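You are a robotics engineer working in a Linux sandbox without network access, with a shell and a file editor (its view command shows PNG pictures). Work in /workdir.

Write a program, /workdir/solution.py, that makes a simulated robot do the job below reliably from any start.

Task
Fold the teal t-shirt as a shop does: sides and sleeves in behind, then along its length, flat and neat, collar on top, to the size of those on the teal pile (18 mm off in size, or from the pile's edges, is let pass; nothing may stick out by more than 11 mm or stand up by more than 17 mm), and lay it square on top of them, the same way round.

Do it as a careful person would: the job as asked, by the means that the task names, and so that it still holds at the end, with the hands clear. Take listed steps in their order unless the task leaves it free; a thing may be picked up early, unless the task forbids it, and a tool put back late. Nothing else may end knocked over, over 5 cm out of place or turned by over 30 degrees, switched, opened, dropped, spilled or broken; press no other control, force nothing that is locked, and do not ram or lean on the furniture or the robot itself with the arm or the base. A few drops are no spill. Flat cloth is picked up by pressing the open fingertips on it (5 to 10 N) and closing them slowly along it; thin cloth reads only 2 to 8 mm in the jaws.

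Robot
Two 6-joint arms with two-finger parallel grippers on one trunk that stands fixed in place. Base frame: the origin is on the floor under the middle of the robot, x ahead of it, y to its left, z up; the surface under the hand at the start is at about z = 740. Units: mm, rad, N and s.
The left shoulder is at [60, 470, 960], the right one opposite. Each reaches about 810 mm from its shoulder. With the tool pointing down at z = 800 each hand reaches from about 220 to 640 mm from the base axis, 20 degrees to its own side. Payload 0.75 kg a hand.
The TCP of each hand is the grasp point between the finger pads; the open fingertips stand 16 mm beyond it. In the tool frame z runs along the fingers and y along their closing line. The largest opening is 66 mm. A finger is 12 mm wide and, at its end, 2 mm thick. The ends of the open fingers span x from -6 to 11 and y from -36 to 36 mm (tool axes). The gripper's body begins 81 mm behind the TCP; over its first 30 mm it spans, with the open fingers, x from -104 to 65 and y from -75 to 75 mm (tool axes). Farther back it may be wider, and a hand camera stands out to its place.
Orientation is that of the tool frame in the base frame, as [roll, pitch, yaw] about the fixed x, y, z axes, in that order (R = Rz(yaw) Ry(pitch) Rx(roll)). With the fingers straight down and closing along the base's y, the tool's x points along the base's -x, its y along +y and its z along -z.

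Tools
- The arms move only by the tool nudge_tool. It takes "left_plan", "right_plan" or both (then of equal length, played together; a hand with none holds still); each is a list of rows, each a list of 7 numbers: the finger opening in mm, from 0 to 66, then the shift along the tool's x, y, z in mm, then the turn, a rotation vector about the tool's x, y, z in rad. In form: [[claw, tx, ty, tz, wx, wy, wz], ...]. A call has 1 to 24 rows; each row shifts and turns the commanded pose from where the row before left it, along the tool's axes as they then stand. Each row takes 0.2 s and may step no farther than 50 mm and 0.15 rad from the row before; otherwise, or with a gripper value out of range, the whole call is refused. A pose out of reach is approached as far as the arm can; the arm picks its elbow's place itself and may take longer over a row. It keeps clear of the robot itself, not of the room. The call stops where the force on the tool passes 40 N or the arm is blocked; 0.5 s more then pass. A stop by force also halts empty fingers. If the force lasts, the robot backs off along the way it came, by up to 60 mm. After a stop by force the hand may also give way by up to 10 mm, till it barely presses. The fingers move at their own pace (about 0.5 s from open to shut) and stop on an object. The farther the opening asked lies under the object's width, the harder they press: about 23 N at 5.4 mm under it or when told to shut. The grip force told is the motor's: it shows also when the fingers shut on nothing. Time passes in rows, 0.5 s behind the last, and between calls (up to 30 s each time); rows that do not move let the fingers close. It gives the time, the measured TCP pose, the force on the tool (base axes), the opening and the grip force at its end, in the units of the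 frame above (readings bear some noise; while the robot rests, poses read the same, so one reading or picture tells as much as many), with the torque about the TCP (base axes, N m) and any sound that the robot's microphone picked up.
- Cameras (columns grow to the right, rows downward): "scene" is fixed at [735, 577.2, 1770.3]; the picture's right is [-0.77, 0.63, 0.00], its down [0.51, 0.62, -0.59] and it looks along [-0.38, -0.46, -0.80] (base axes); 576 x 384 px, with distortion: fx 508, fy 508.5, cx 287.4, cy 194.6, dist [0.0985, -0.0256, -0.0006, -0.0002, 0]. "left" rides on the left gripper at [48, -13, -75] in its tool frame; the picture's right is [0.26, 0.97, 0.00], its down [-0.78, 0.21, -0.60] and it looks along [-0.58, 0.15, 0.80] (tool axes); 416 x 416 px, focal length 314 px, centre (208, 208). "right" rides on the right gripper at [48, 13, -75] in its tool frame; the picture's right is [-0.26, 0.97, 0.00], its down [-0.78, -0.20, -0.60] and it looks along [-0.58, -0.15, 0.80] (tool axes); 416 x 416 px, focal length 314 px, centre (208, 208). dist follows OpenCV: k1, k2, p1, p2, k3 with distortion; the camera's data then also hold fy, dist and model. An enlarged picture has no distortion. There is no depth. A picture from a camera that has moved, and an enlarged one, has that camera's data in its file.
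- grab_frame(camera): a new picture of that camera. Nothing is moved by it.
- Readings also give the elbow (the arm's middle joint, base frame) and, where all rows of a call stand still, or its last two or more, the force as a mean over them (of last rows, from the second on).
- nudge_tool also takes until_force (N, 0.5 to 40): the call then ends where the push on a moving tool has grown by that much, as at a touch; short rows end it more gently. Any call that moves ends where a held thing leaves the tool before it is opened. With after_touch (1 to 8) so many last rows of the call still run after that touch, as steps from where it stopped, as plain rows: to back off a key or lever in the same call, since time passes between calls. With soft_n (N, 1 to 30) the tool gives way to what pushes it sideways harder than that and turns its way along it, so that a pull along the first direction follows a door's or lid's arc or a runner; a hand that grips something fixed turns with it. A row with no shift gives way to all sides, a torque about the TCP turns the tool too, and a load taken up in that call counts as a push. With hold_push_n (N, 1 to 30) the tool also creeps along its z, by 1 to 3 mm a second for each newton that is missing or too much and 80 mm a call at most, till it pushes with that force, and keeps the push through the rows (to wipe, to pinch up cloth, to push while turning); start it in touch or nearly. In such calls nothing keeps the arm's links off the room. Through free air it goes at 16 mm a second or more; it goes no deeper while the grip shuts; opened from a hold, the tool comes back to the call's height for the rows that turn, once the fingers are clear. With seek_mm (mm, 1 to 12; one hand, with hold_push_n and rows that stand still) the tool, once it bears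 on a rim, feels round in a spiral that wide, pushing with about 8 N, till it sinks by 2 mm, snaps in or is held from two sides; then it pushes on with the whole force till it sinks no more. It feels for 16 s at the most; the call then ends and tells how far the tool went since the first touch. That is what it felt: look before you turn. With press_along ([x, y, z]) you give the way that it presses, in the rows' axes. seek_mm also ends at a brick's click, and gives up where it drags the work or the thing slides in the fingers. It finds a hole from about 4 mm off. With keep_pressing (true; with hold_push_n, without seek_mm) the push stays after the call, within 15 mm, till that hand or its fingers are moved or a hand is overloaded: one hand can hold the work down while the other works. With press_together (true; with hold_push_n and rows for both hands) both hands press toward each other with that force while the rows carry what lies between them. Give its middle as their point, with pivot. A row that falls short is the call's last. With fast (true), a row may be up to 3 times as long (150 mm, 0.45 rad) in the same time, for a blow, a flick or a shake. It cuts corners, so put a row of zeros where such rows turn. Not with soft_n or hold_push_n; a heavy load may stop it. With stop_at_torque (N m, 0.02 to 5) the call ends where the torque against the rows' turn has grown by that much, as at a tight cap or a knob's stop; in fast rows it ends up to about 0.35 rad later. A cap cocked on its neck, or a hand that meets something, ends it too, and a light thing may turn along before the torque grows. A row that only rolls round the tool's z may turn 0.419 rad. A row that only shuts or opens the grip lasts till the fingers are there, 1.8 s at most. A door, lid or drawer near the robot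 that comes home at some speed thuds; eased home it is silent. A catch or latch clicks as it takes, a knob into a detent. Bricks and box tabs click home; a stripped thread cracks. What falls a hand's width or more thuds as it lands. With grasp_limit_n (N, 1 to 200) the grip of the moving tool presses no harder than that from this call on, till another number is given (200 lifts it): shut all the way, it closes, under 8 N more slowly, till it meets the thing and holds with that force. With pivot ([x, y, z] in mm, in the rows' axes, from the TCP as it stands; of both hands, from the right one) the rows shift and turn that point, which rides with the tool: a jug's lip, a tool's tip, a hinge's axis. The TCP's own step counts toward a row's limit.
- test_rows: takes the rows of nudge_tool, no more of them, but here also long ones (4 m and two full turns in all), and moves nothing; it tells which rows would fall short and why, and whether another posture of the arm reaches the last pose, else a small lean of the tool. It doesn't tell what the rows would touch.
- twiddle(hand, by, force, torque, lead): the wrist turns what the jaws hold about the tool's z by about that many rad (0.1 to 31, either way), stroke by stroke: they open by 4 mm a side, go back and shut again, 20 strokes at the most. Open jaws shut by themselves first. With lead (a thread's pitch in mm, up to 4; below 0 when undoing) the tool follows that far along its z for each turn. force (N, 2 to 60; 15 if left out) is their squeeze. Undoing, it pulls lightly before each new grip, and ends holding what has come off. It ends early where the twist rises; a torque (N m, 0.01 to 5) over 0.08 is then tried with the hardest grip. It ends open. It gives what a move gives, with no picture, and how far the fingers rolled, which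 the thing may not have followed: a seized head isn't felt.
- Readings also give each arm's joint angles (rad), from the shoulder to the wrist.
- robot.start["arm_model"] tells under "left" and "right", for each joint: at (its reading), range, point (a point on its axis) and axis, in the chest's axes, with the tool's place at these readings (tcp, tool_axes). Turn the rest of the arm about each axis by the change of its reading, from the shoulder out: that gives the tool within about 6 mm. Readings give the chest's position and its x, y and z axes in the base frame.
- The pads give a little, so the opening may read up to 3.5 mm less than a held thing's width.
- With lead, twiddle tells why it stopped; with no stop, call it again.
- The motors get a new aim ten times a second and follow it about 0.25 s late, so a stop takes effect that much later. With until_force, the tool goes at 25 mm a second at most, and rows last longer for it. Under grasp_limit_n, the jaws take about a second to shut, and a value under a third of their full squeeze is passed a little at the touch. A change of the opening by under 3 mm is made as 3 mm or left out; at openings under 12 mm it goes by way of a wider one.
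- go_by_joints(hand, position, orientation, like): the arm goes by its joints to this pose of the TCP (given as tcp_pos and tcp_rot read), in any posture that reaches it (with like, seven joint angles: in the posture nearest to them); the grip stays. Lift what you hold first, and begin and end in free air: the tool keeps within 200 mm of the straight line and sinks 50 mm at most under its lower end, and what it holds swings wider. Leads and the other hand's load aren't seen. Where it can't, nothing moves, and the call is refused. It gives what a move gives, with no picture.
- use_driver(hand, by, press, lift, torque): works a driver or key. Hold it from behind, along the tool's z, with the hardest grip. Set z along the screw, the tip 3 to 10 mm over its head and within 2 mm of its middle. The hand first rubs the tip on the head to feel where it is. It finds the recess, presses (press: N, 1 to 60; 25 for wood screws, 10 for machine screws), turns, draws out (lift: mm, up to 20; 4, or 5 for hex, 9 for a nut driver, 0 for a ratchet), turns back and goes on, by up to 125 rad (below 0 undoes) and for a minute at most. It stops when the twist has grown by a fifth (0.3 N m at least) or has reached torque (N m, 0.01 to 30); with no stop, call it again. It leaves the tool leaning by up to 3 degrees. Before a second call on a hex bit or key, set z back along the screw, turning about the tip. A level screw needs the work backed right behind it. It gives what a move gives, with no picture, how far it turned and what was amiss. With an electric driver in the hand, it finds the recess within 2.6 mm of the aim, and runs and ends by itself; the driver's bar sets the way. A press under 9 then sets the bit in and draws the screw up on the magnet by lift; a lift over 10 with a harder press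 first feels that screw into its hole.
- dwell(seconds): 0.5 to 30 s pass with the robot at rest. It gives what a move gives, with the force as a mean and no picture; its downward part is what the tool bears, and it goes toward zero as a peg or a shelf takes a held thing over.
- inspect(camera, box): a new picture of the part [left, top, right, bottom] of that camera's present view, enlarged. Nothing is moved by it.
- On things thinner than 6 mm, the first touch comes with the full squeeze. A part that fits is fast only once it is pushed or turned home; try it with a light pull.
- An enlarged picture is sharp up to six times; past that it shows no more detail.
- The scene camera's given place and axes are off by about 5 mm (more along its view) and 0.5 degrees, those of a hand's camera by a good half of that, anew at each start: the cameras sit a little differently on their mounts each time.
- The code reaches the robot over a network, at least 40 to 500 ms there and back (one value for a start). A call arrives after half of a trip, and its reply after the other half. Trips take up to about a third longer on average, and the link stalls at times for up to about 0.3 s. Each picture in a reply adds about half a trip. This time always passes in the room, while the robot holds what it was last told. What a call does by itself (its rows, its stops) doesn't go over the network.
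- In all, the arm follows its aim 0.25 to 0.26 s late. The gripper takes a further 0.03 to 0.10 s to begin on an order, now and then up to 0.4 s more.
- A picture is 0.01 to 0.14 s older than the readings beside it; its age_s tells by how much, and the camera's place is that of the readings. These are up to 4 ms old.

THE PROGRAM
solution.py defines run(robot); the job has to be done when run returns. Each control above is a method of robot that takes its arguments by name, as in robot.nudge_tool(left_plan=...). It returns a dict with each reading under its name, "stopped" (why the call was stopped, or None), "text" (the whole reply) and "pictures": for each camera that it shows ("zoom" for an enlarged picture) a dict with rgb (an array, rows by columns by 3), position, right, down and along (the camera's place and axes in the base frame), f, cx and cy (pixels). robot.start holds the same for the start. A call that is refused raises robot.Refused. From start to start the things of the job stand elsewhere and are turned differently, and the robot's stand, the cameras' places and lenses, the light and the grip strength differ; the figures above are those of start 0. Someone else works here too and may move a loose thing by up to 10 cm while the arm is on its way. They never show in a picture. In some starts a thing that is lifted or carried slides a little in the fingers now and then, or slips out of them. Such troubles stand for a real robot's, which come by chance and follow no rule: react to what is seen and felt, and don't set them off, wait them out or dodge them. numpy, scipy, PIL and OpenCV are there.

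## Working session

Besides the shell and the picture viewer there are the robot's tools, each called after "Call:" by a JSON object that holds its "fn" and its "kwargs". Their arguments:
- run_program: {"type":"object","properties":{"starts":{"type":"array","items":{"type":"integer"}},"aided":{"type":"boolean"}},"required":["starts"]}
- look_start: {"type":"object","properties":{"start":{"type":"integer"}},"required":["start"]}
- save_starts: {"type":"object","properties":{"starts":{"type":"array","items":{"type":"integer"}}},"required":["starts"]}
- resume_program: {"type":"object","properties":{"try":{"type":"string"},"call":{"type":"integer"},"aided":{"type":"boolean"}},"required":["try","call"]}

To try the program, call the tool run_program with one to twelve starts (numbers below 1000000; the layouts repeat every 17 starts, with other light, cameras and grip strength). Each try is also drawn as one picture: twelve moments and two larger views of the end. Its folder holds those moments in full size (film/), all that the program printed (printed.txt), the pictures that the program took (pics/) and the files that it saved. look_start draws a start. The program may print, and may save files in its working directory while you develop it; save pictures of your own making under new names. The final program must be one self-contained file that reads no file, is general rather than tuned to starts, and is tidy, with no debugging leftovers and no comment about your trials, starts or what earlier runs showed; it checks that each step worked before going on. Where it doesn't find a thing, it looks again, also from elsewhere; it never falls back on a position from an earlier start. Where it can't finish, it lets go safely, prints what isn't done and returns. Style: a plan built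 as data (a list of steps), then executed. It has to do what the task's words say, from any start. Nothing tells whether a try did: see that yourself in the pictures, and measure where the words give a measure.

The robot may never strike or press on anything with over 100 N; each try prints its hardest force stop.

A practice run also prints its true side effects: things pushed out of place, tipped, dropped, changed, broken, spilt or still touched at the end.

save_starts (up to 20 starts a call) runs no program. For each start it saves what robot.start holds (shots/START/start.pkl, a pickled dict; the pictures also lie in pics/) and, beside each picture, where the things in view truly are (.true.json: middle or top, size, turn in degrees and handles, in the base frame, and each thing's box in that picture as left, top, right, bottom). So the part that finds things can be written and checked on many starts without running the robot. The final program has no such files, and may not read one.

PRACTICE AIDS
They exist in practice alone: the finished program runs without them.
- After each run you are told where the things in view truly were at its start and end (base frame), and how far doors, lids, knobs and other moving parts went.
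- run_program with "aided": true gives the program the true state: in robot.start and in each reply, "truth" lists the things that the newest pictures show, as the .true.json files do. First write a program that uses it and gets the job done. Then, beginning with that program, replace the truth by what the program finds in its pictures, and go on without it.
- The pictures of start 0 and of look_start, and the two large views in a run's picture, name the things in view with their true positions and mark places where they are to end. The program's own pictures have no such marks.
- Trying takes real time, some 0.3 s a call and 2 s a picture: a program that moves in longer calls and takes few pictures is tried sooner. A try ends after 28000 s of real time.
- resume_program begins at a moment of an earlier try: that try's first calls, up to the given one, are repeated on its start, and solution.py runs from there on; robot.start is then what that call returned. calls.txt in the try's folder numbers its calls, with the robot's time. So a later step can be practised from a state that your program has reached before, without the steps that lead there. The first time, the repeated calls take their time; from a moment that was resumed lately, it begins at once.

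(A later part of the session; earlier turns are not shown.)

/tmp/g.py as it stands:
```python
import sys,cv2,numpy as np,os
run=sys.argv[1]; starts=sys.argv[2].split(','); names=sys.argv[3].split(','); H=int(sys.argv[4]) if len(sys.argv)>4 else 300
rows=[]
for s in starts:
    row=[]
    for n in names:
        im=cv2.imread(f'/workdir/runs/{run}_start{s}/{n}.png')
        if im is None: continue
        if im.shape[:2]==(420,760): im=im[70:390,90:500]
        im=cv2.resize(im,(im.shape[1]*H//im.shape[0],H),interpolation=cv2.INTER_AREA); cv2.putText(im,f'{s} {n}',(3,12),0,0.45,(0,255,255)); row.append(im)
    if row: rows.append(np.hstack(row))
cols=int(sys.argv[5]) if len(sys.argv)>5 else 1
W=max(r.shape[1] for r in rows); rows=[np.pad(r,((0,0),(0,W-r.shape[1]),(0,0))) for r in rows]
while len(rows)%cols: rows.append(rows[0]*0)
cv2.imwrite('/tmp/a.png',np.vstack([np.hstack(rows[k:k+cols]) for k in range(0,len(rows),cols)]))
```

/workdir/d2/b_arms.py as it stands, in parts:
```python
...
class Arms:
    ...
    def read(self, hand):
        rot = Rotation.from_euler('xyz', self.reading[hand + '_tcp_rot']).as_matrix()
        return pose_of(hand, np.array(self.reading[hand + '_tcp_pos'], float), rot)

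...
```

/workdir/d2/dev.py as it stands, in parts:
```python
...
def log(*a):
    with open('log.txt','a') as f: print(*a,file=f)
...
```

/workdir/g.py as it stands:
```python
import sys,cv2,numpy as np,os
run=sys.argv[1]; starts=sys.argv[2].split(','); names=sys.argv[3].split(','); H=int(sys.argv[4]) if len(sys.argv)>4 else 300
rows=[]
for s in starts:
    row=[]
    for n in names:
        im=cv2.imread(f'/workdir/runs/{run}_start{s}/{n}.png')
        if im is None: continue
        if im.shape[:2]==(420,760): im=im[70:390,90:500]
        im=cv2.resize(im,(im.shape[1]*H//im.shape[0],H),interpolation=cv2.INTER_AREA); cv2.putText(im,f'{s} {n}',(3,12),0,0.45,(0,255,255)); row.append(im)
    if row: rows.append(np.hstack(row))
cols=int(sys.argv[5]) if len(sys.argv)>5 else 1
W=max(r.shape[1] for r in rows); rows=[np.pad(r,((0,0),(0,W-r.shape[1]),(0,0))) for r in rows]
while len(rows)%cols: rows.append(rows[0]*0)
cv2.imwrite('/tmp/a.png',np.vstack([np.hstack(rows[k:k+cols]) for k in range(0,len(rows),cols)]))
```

View /tmp/a1.png

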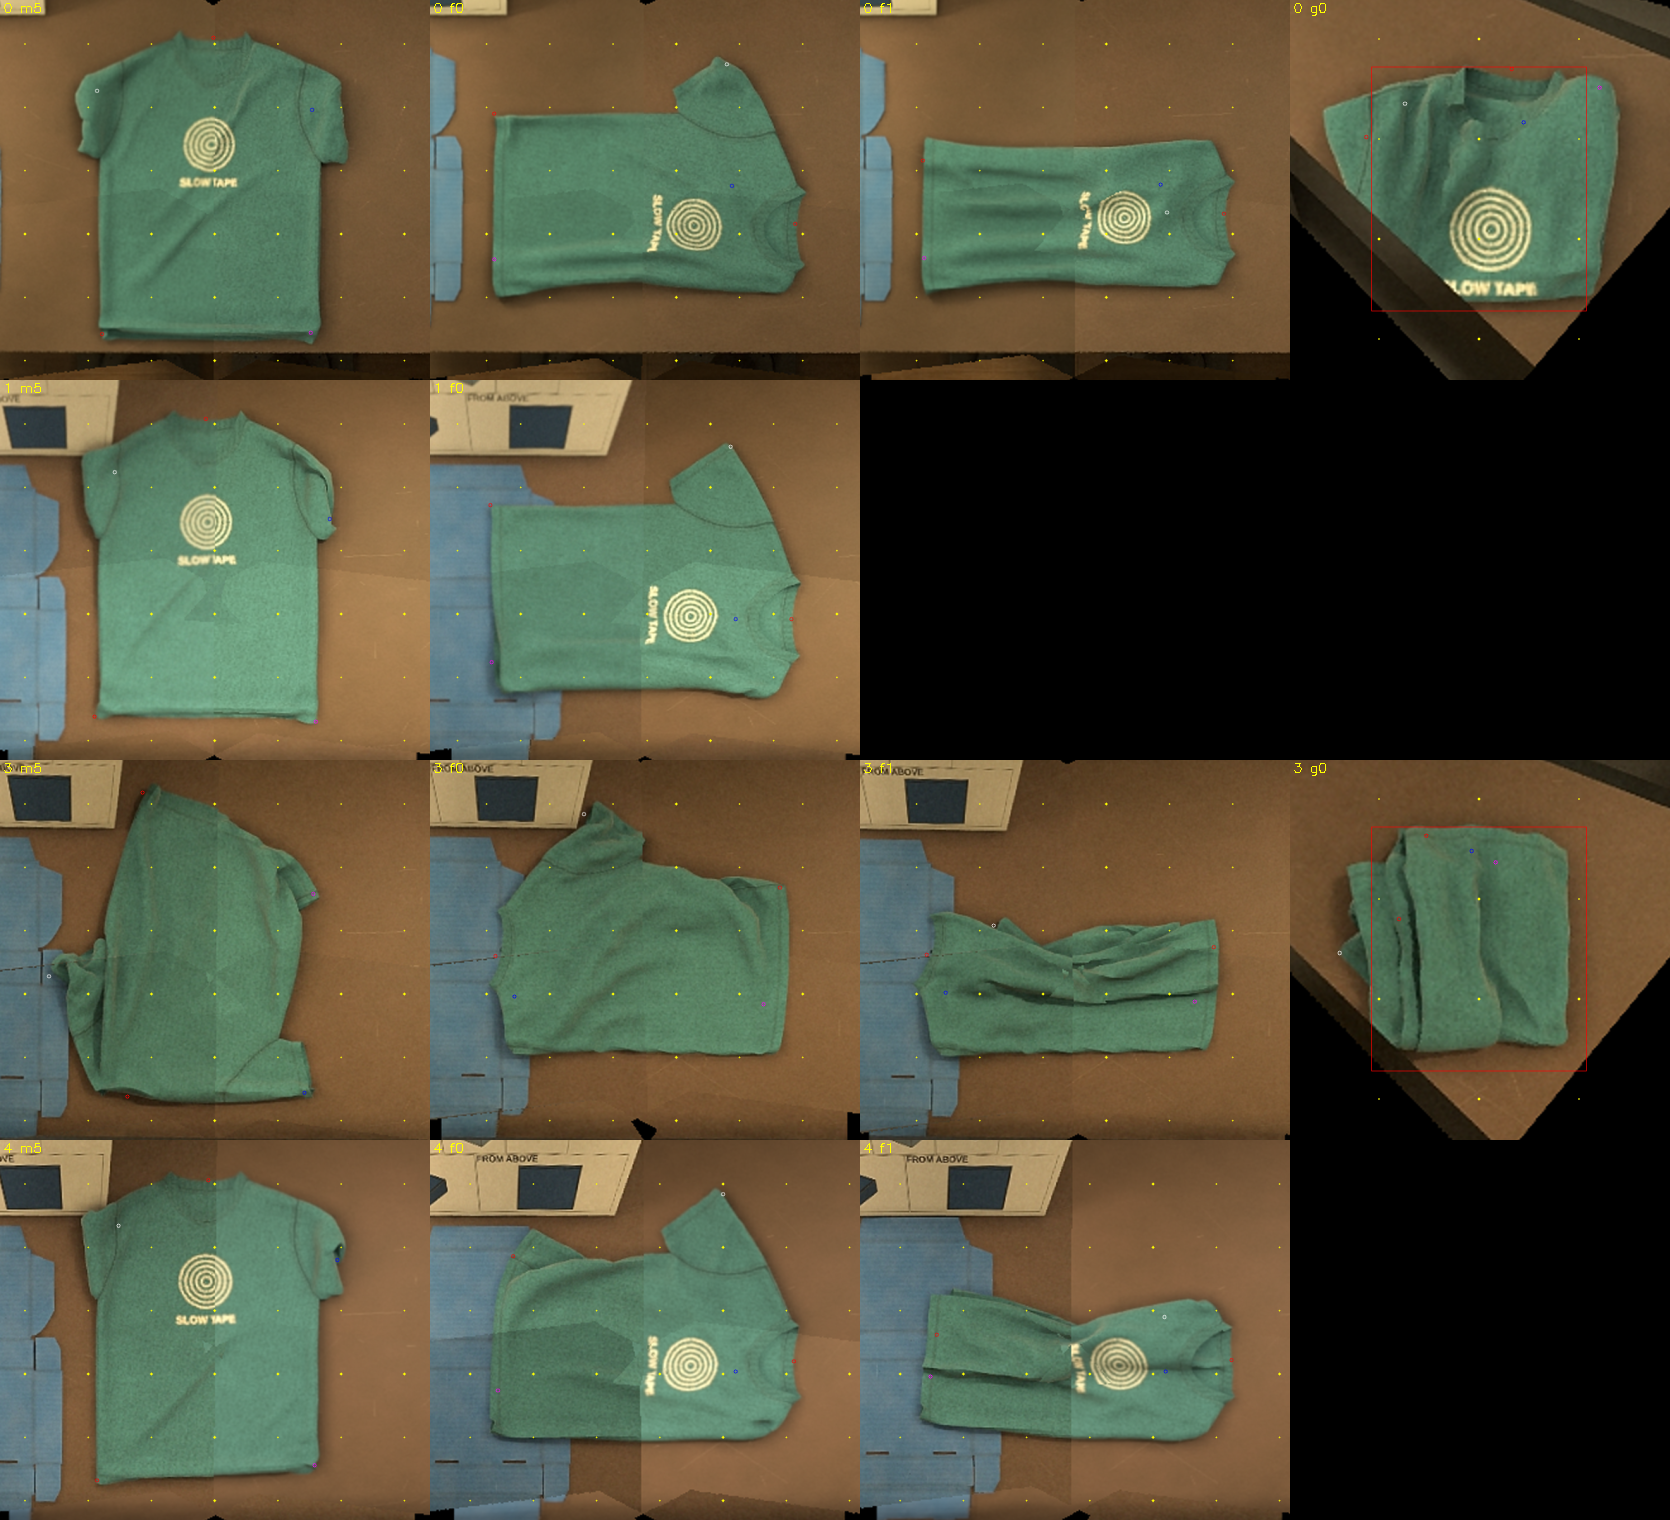

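View /tmp/a2.png

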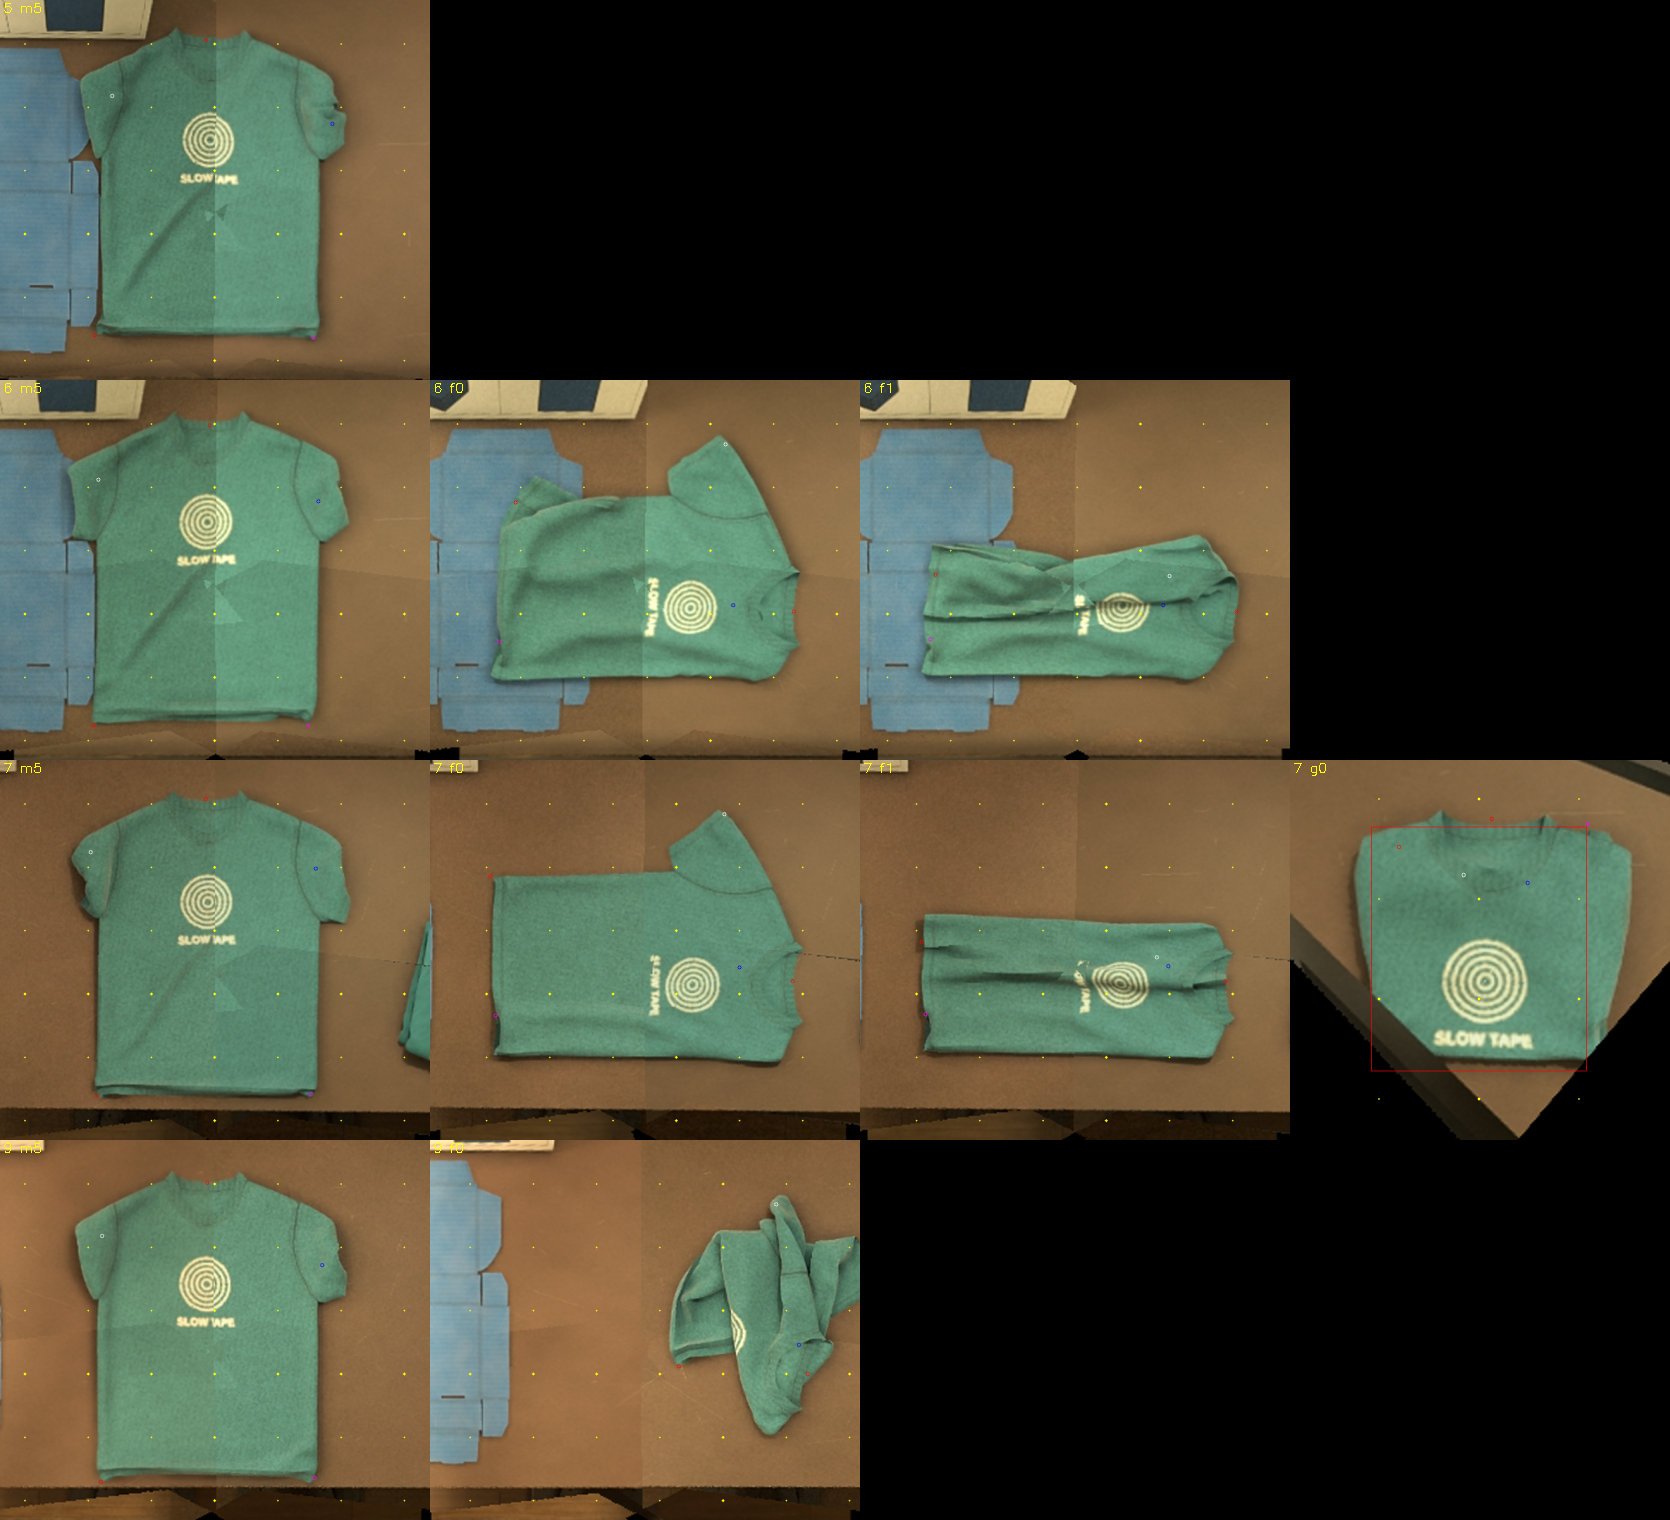

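View /tmp/a3.png

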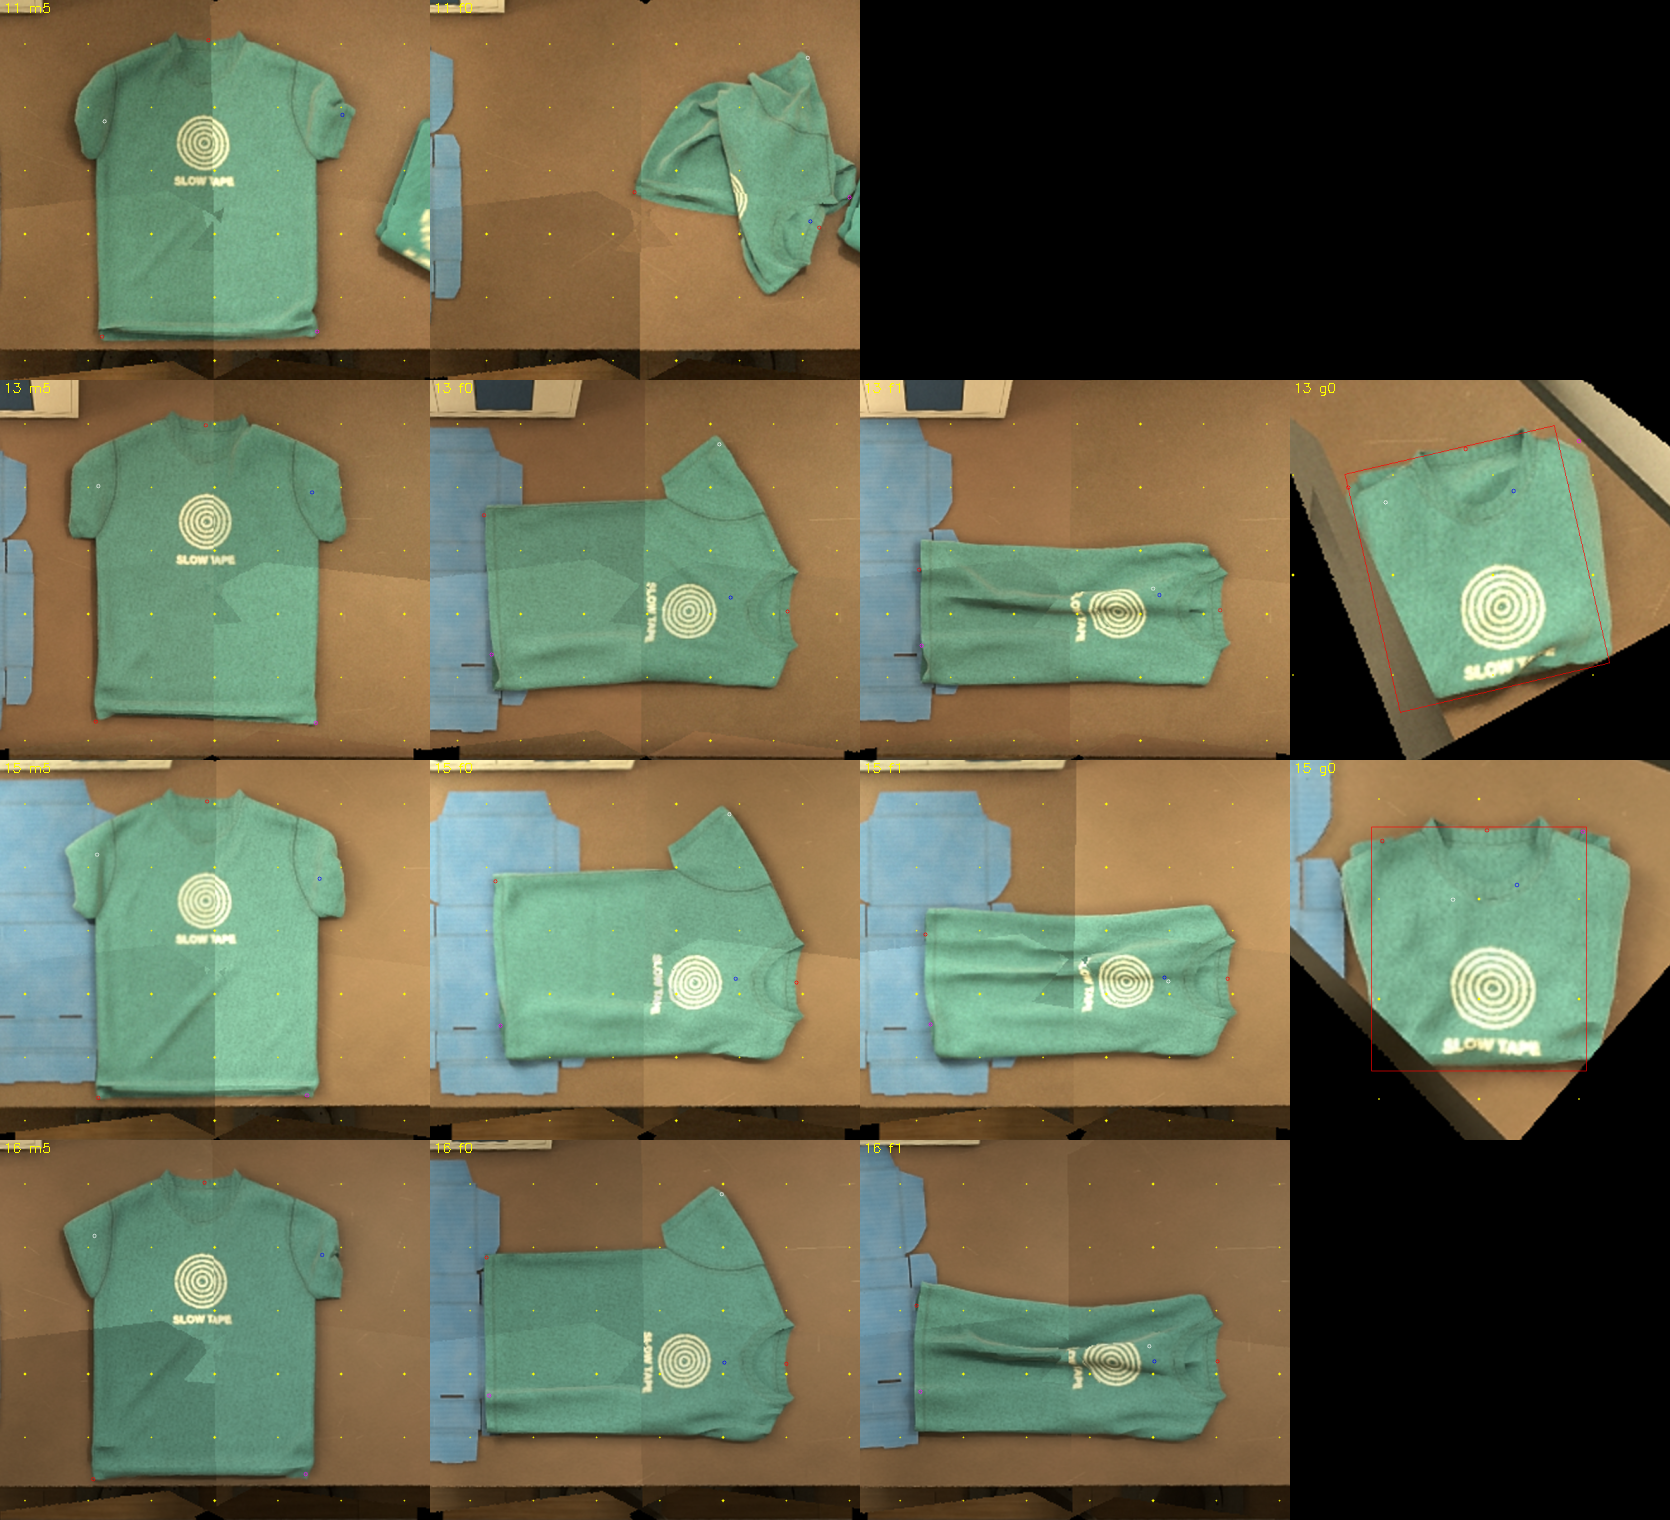

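```bash
cd /workdir; python3 g.py 014 0,7,13,15 h0 420 4; cp /tmp/a.png /tmp/a1.png; for s in 0 7 13 15; do grep TRUTH runs/014_start$s/log.txt | tail -4 | cut -c1-420| sed "s/'//g;s/\.0//g"; echo; done; ls runs/014_start13/film runs/014_start13
```

```text
  TRUTH {centre: [489, 7, 745], corners: [[242, 177, 747], [236, -154, 748], [649, -189, 753], [649, 206, 758]], top_z: 770, own_corners: [[242, 177, 747], [243, -152, 741], [596, -154, 741], [626, 185, 741]], lies_open: 0.91, neck: [709, 2, 742]}
  TRUTH {centre: [450, 32, 746], corners: [[306, 283, 743], [324, -177, 747], [661, -101, 750], [590, 288, 742]], top_z: 765, own_corners: [[590, 288, 742], [360, 288, 746], [475, -88, 742], [668, -81, 741]], lies_open: 0.75, neck: [415, -189, 742]}
  TRUTH {centre: [436, 34, 748], corners: [[310, 284, 748], [329, -175, 750], [553, -163, 747], [558, 284, 745]], top_z: 764, own_corners: [[515, 290, 742], [362, 288, 742], [477, -86, 741], [433, -97, 745]], lies_open: 0.57, neck: [431, -187, 742]}
  TRUTH {centre: [462, -4, 756], corners: [[359, 102, 745], [352, -115, 746], [558, -124, 779], [533, 153, 767]], top_z: 789, own_corners: [[502, 113, 744], [551, -121, 752], [517, -45, 757], [535, 74, 745]], lies_open: 0.32, neck: [570, -33, 742]}

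  TRUTH {centre: [488, 12, 745], corners: [[239, 185, 742], [242, -153, 744], [644, -192, 750], [637, 215, 756]], top_z: 772, own_corners: [[239, 185, 742], [242, -153, 744], [597, -160, 741], [624, 195, 747]], lies_open: 0.91, neck: [708, 13, 742]}
  TRUTH {centre: [441, 34, 745], corners: [[306, 288, 753], [302, -164, 754], [678, -86, 746], [585, 293, 742]], top_z: 763, own_corners: [[585, 293, 742], [366, 286, 746], [442, -100, 741], [684, -76, 741]], lies_open: 0.79, neck: [419, -185, 742]}
  TRUTH {centre: [415, 34, 748], corners: [[313, 290, 747], [306, -165, 756], [509, -172, 753], [525, 289, 757]], top_z: 770, own_corners: [[482, 292, 742], [368, 286, 742], [444, -99, 741], [457, -81, 741]], lies_open: 0.55, neck: [420, -188, 748]}
  TRUTH {centre: [461, -12, 753], corners: [[357, 105, 762], [347, -115, 767], [571, -129, 750], [561, 115, 770]], top_z: 780, own_corners: [[552, 80, 768], [575, -109, 750], [516, -49, 746], [524, 15, 751]], lies_open: 0.33, neck: [580, -13, 743]}

  TRUTH {centre: [479, 16, 744], corners: [[227, -161, 742], [628, -193, 745], [641, 210, 749], [230, 187, 748]], top_z: 762, own_corners: [[230, 187, 748], [227, -161, 742], [592, -154, 745], [601, 184, 741]], lies_open: 0.92, neck: [697, 14, 742]}
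  TRUTH {centre: [423, 97, 745], corners: [[274, 343, 752], [282, -100, 748], [674, -8, 743], [562, 354, 745]], top_z: 766, own_corners: [[555, 357, 751], [336, 345, 745], [426, -32, 742], [667, -15, 744]], lies_open: 0.79, neck: [404, -123, 742]}
  TRUTH {centre: [397, 95, 748], corners: [[286, 347, 749], [285, -104, 748], [500, -104, 753], [509, 348, 748]], top_z: 769, own_corners: [[469, 350, 745], [350, 345, 745], [429, -31, 741], [439, -21, 741]], lies_open: 0.56, neck: [406, -126, 742]}
  TRUTH {centre: [409, -286, 791], corners: [[280, -217, 796], [312, -414, 789], [534, -386, 758], [488, -145, 762]], top_z: 818, own_corners: [[487, -155, 756], [534, -386, 758], [484, -321, 792], [473, -193, 793]], lies_open: 0.33, neck: [526, -273, 787]}

  TRUTH {centre: [483, 11, 745], corners: [[235, 184, 747], [234, -155, 744], [640, -191, 752], [623, 233, 747]], top_z: 767, own_corners: [[235, 184, 747], [240, -147, 742], [582, -167, 741], [619, 186, 746]], lies_open: 0.93, neck: [704, 12, 742]}
  TRUTH {centre: [442, 29, 746], corners: [[300, 269, 757], [301, -162, 742], [683, -85, 746], [586, 287, 745]], top_z: 764, own_corners: [[578, 286, 750], [349, 278, 745], [424, -94, 741], [683, -85, 746]], lies_open: 0.79, neck: [418, -190, 742]}
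  TRUTH {centre: [418, 27, 749], corners: [[302, 266, 753], [314, -174, 743], [530, -170, 751], [531, 280, 752]], top_z: 768, own_corners: [[494, 286, 745], [351, 278, 745], [426, -93, 741], [420, -99, 745]], lies_open: 0.58, neck: [424, -192, 742]}
  TRUTH {centre: [448, -5, 751], corners: [[343, 104, 757], [337, -120, 765], [560, -134, 747], [551, 128, 750]], top_z: 777, own_corners: [[558, 97, 753], [567, -104, 752], [514, -38, 745], [499, 26, 747]], lies_open: 0.34, neck: [569, -8, 745]}

runs/014_start13:
calls.txt
f0.png
f1.png
film
film.png
g0.png
h0.png
log.txt
m0.png
m1.png
m2.png
m4.png
m5.png
p0.png
pf0.png
pics
pr0.png
pr1.png
printed.txt
solution.py
states.pkl
views.pkl

runs/014_start13/film:
00_0s.png
01_30s.png
02_50s.png
03_72s.png
04_98s.png
05_120s.png
06_146s.png
07_182s.png
08_224s.png
09_267s.png
10_302s.png
11_360s.png
```

View /tmp/a1.png

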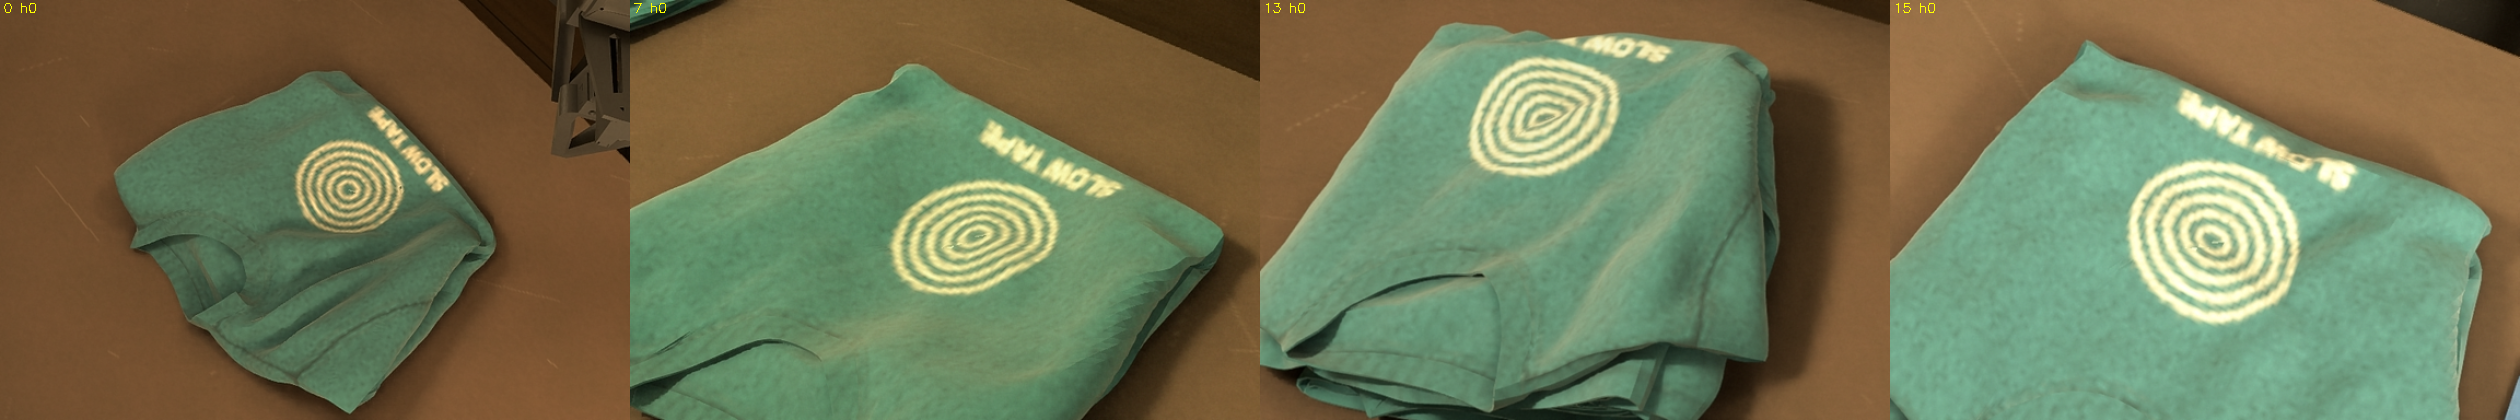

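View /workdir/runs/014_start13/film.png

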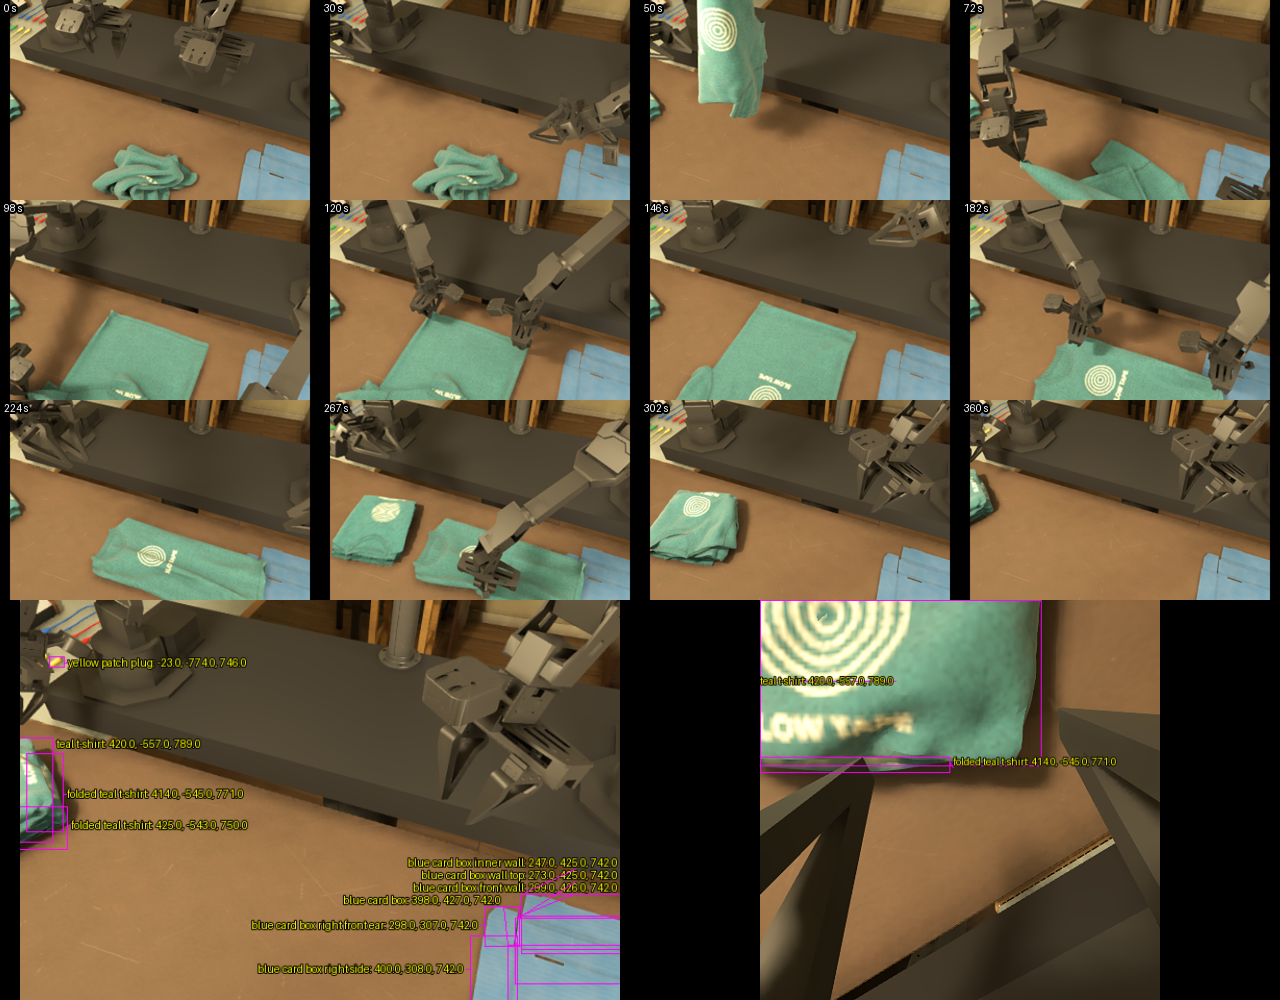

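```bash
cd /workdir; for s in 0 7 15 4 6 16 13 3; do echo $s $(ls runs/014_start$s/film | tail -6) " | " $(grep -A3 PAIR runs/014_start$s/log.txt | tail -3 | awk '{print $2}'); done; python3 - <<'E'
import re
for s in (0,1,3,4,5,6,7,9,11,13,15,16):
    L=open(f'runs/014_start{s}/log.txt').read().split('\n'); out=[]
    for i,l in enumerate(L):
        if l.startswith('PAIR'):
            g=[re.findall(r'gap ([\d.]+)',x) for x in L[i+1:i+4] if x.startswith(' t')]
            out.append('D%.0f '%float(l.split()[-2])+' > '.join('/'.join(x) for x in g[:3]))
        if 'RECLOSE' in l: out.append('RECLOSE')
    print(s,*out,sep=' || ')
E
```

```text
0 06_129s.png 07_151s.png 08_191s.png 09_220s.png 10_265s.png 11_281s.png  |  260.5 264.5 268.9
7 06_136s.png 07_162s.png 08_194s.png 09_239s.png 10_270s.png 11_303s.png  |  280.8 284.9 289.0
15 06_135s.png 07_158s.png 08_195s.png 09_224s.png 10_274s.png 11_302s.png  |  280.0 284.2 288.1
4 06_122s.png 07_157s.png 08_187s.png 09_209s.png 10_261s.png 11_293s.png  |  226.7 230.0 231.0
6 06_130s.png 07_160s.png 08_195s.png 09_229s.png 10_283s.png 11_321s.png  |  308.3 312.7 316.6
16 06_134s.png 07_161s.png 08_200s.png 09_236s.png 10_286s.png 11_326s.png  |  315.2 319.6 323.7
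13 06_146s.png 07_182s.png 08_224s.png 09_267s.png 10_302s.png 11_360s.png  |  281.0 285.4 289.2
3 06_125s.png 07_154s.png 08_187s.png 09_213s.png 10_260s.png 11_287s.png  |  267.1 271.1 274.5
0 || D431 2.9/3.6 > 2.9/3.6 > 2.6/3.4 || D422 3.1/3.6 > 3.1/3.6 > 3.1/3.6 || D165 2.1/4.2 > 2.1/3.9 > 2.1/3.4
1 || D423 2.5/2.5 > 2.5/2.5 > 2.5/2.5 || D435 3.4/3.4 > 3.4/3.4 > 3.7/3.4
3 || D376 2.9/2.3 > 2.9/2.3 > 2.9/2.3 || D428 2.9/2.6 > 2.9/2.7 > 2.9/2.7 || D147 3.6/1.7 > 3.6/1.7 > 3.5/1.7
4 || D406 2.3/2.5 > 2.3/2.5 > 2.3/2.6 || D413 2.2/4.0 > 2.2/4.0 > 2.2/4.1
5 || D414 3.1/1.7 > 3.1/1.7 > 3.1/1.7
6 || D413 1.9/2.6 > 1.9/2.6 > 1.9/2.4 || D400 2.6/2.9 > 2.6/2.9 > 2.6/2.9 || D150 2.4/2.5 > 2.4/2.4 > 2.4/2.5
7 || D426 3.8/3.5 > 3.8/3.5 > 3.5/3.2 || D437 4.9/3.5 > 4.9/3.5 > 4.9/3.2 || D150 7.5/7.0 > 4.3/6.1 > 4.3/6.4
9 || D420 0.0/3.5 > 0.0/3.5 > 0.0/3.5
11 || D431 0.0/2.0 > 0.0/2.0 > 0.0/2.0
13 || D418 4.3/3.4 > 4.3/3.4 > 4.1/3.4 || D421 3.6/3.7 > 3.6/3.7 > 3.7/3.7 || D151 2.6/3.0 > 2.3/2.9 > 2.3/2.9
15 || D414 3.1/2.2 > 3.1/2.2 > 3.1/2.2 || D421 3.6/3.9 > 3.6/3.9 > 3.5/3.9 || D183 6.9/3.4 > 6.3/3.2 > 6.4/3.2
16 || D407 4.2/2.8 > 4.2/2.8 > 4.0/2.8 || D422 3.6/4.0 > 3.6/4.0 > 3.6/4.0 || D176 2.4/0.0 > 2.4/0.0 > 2.4/0.0
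```

```bash
cd /workdir; python3 - <<'E'
import cv2,numpy as np
fs=['0/film/10_265s','3/film/10_260s','15/film/10_274s','7/film/08_194s','15/film/08_195s','0/film/08_191s']
ims=[cv2.imread(f'runs/014_start{f}.png') for f in fs]; print([i.shape for i in ims])
cv2.imwrite('/tmp/a.png',np.vstack([np.hstack(ims[:3]),np.hstack(ims[3:])]))
E
for s in 1 4 5 6 16 13; do echo == $s; grep -E "^ t" runs/014_start$s/log.txt | tail -4 | cut -c1-260; done
```

```text
[(400, 640, 3), (400, 640, 3), (400, 640, 3), (400, 640, 3), (400, 640, 3), (400, 640, 3)]
== 1
 t 244.6   | l [532. 329. 765.] [-0.36 -0.01 -1.6 ] err [-7. -7. 13.] F [-6.9, 1.1, 5.3] gap 32.9 | r [ 523. -108.  761.] [-0.17  0.14  1.56] err [-19.   6.  14.] F [-4.9, -3.8, 0.4] gap 34.1
 t 245.9  SHORT | l [530. 332. 818.] [-0.38 -0.   -1.6 ] err [-9. -5. -4.] F [0.0, -0.5, -1.3] gap 33.5 | r [ 527. -103.  825.] [-0.14  0.12  1.55] err [-15.   8.   7.] F [-0.9, -0.8, 0.5] gap 34.1
 t 247.2  SHORT | l [532. 334. 877.] [-0.38  0.   -1.6 ] err [-7. -3. 25.] F [-0.4, -0.5, -1.7] gap 33.5 | r [ 525. -105.  838.] [-0.15  0.11  1.55] err [-18.   7. -10.] F [0.6, -0.2, -0.8] gap 34.1
 t 248.3  SHORT | l [533. 334. 908.] [-0.38  0.   -1.6 ] err [-6. -3. 26.] F [-1.1, -0.7, -2.0] gap 33.5 | r [ 525. -105.  846.] [-0.14  0.12  1.54] err [-17.   6. -32.] F [-0.1, 1.4, -0.7] gap 34.1
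== 4
 t 286.6   | l [454. 114. 764.] [ 0.02 -0.02 -3.18] err [17. -2. 14.] F [2.2, -0.5, 8.5] gap 7.7
 t 290.6  SHORT | r [329.  99. 839.] [0.42 0.15 0.18] err [ 8.  2. -3.] F [-1.6, -5.8, 1.0] gap 46.0
 t 291.6  SHORT | r [329.  99. 839.] [0.42 0.15 0.18] err [ 10. -19.   9.] F [-1.9, -2.3, 0.2] gap 46.0
 t 292.6  SHORT | r [329. 101. 837.] [0.42 0.16 0.19] err [ 10. -17.  37.] F [-0.8, -0.9, 0.7] gap 46.0
== 5
 t 178.0   | l [ 670.  258. 1120.] [ 0.72 -0.26 -1.6 ] err [-5. -5. -4.] F [-2.2, 0.2, -0.5] gap 3.1 | r [ 670. -159. 1119.] [ 0.84  0.42 -1.34] err [-3.  5. -3.] F [1.5, 1.7, 0.6] gap 1.7
 t 182.4   | l [358. 255. 793.] [ 0.36 -0.01 -1.6 ] err [ 4. -4.  3.] F [0.6, -0.3, 0.8] gap 3.1 | r [ 356. -153.  781.] [ 0.35 -0.41 -1.35] err [ 1. -0. -7.] F [1.8, 1.8, -1.1] gap 1.7
 t 183.6   | l [309. 254. 771.] [ 0.36 -0.01 -1.6 ] err [ 4. -5.  2.] F [1.0, -0.9, 0.6] gap 3.4 | r [ 307. -152.  760.] [ 0.35 -0.42 -1.35] err [ 2.  0. -8.] F [1.7, 1.7, -1.6] gap 0.0
 t 185.1 stopped in row 1 (right hand): the held thing left the tool; the commanded pose is now the measured one  | l [303. 258. 768.] [ 0.35 -0.01 -1.6 ] err [ 3. -6.  1.] F [0.6, -0.2, 1.1] gap 3.6 | r [ 304. -152.  765.] [ 0.35 -0.41 -1.36] err [  2.   1. -
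== 6
 t 317.6   | l [ 284. -225.  812.] [ 0.54 -0.63 -1.3 ] err [42. -2. 10.] F [4.3, -5.3, 5.2] gap 2.4 | r [ 295. -386.  811.] [0.32 0.2  1.81] err [10. -1.  2.] F [2.2, 0.2, -0.3] gap 2.5
 t 318.7  SHORT | l [ 284. -225.  812.] [ 0.54 -0.63 -1.3 ] err [44. -1. 10.] F [3.3, -4.0, 4.4] gap 30.7 | r [ 286. -387.  811.] [0.32 0.2  1.81] err [ 4. -1.  2.] F [1.8, 0.5, -1.0] gap 30.7
 t 319.8  SHORT | l [ 284. -225.  812.] [ 0.54 -0.63 -1.3 ] err [50. -0. 10.] F [3.6, -4.3, 3.7] gap 30.7 | r [ 280. -388.  811.] [0.32 0.2  1.81] err [ 4. -1.  2.] F [1.8, 1.0, -0.1] gap 30.7
 t 321.3  SHORT | l [ 285. -224.  812.] [ 0.54 -0.62 -1.3 ] err [59.  3. 10.] F [2.3, -0.5, 3.6] gap 37.7 | r [ 272. -389.  810.] [0.32 0.2  1.81] err [ 4. -1.  2.] F [2.1, 0.4, -0.8] gap 37.7
== 16
 t 319.6   | l [ 529. -127. 1032.] [ 0.6  -0.95 -1.3 ] err [12.  1. -6.] F [-5.6, 5.4, -2.5] gap 2.4 | r [ 570. -311. 1051.] [-0.01  0.12  1.83] err [-0.  4.  4.] F [-4.1, -0.4, -1.8] gap 0.0
 t 323.7   | l [ 293. -198.  812.] [ 0.52 -0.46 -1.29] err [22.  2. -3.] F [-0.4, 6.4, 1.5] gap 2.4 | r [ 314. -377.  831.] [0.27 0.2  1.83] err [-6.  6. 13.] F [2.7, 0.2, -1.1] gap 0.0
 t 324.7   | l [ 278. -200.  810.] [ 0.53 -0.46 -1.28] err [28.  2. -9.] F [2.4, -3.1, 0.7] gap 2.4 | r [ 320. -383.  822.] [0.28 0.2  1.84] err [-6.  6. 17.] F [-0.1, 0.8, -0.2] gap 0.0
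 t 326.3 stopped in row 4 (left hand): the arm was blocked (arm near the robot's body); the commanded pose is now the measured one  | l [ 255. -206.  812.] [ 0.51 -0.46 -1.3 ] err [27.  3. -7.] F [-0.2, 3.6, -0.2] gap 50.2 | r [ 306. -387.  819.] [0.27 0.21 1.
== 13
 t 357.5   | r [ 269. -556.  922.] [ 0.41 -0.19  2.71] err [15. -1. -3.] F [2.6, 1.1, 0.7] gap 65.8
 t 358.5  SHORT | r [ 271. -557.  872.] [ 0.42 -0.19  2.73] err [ 15.  -1. -16.] F [-0.5, 1.0, 0.6] gap 65.8
 t 359.3  SHORT | r [ 271. -557.  872.] [ 0.42 -0.19  2.73] err [12.  0. 22.] F [0.3, -0.1, 1.0] gap 65.8
 t 360.0  SHORT | r [ 271. -557.  872.] [ 0.42 -0.19  2.73] err [ 1.  6. 55.] F [-0.9, 0.1, 1.1] gap 65.8
```

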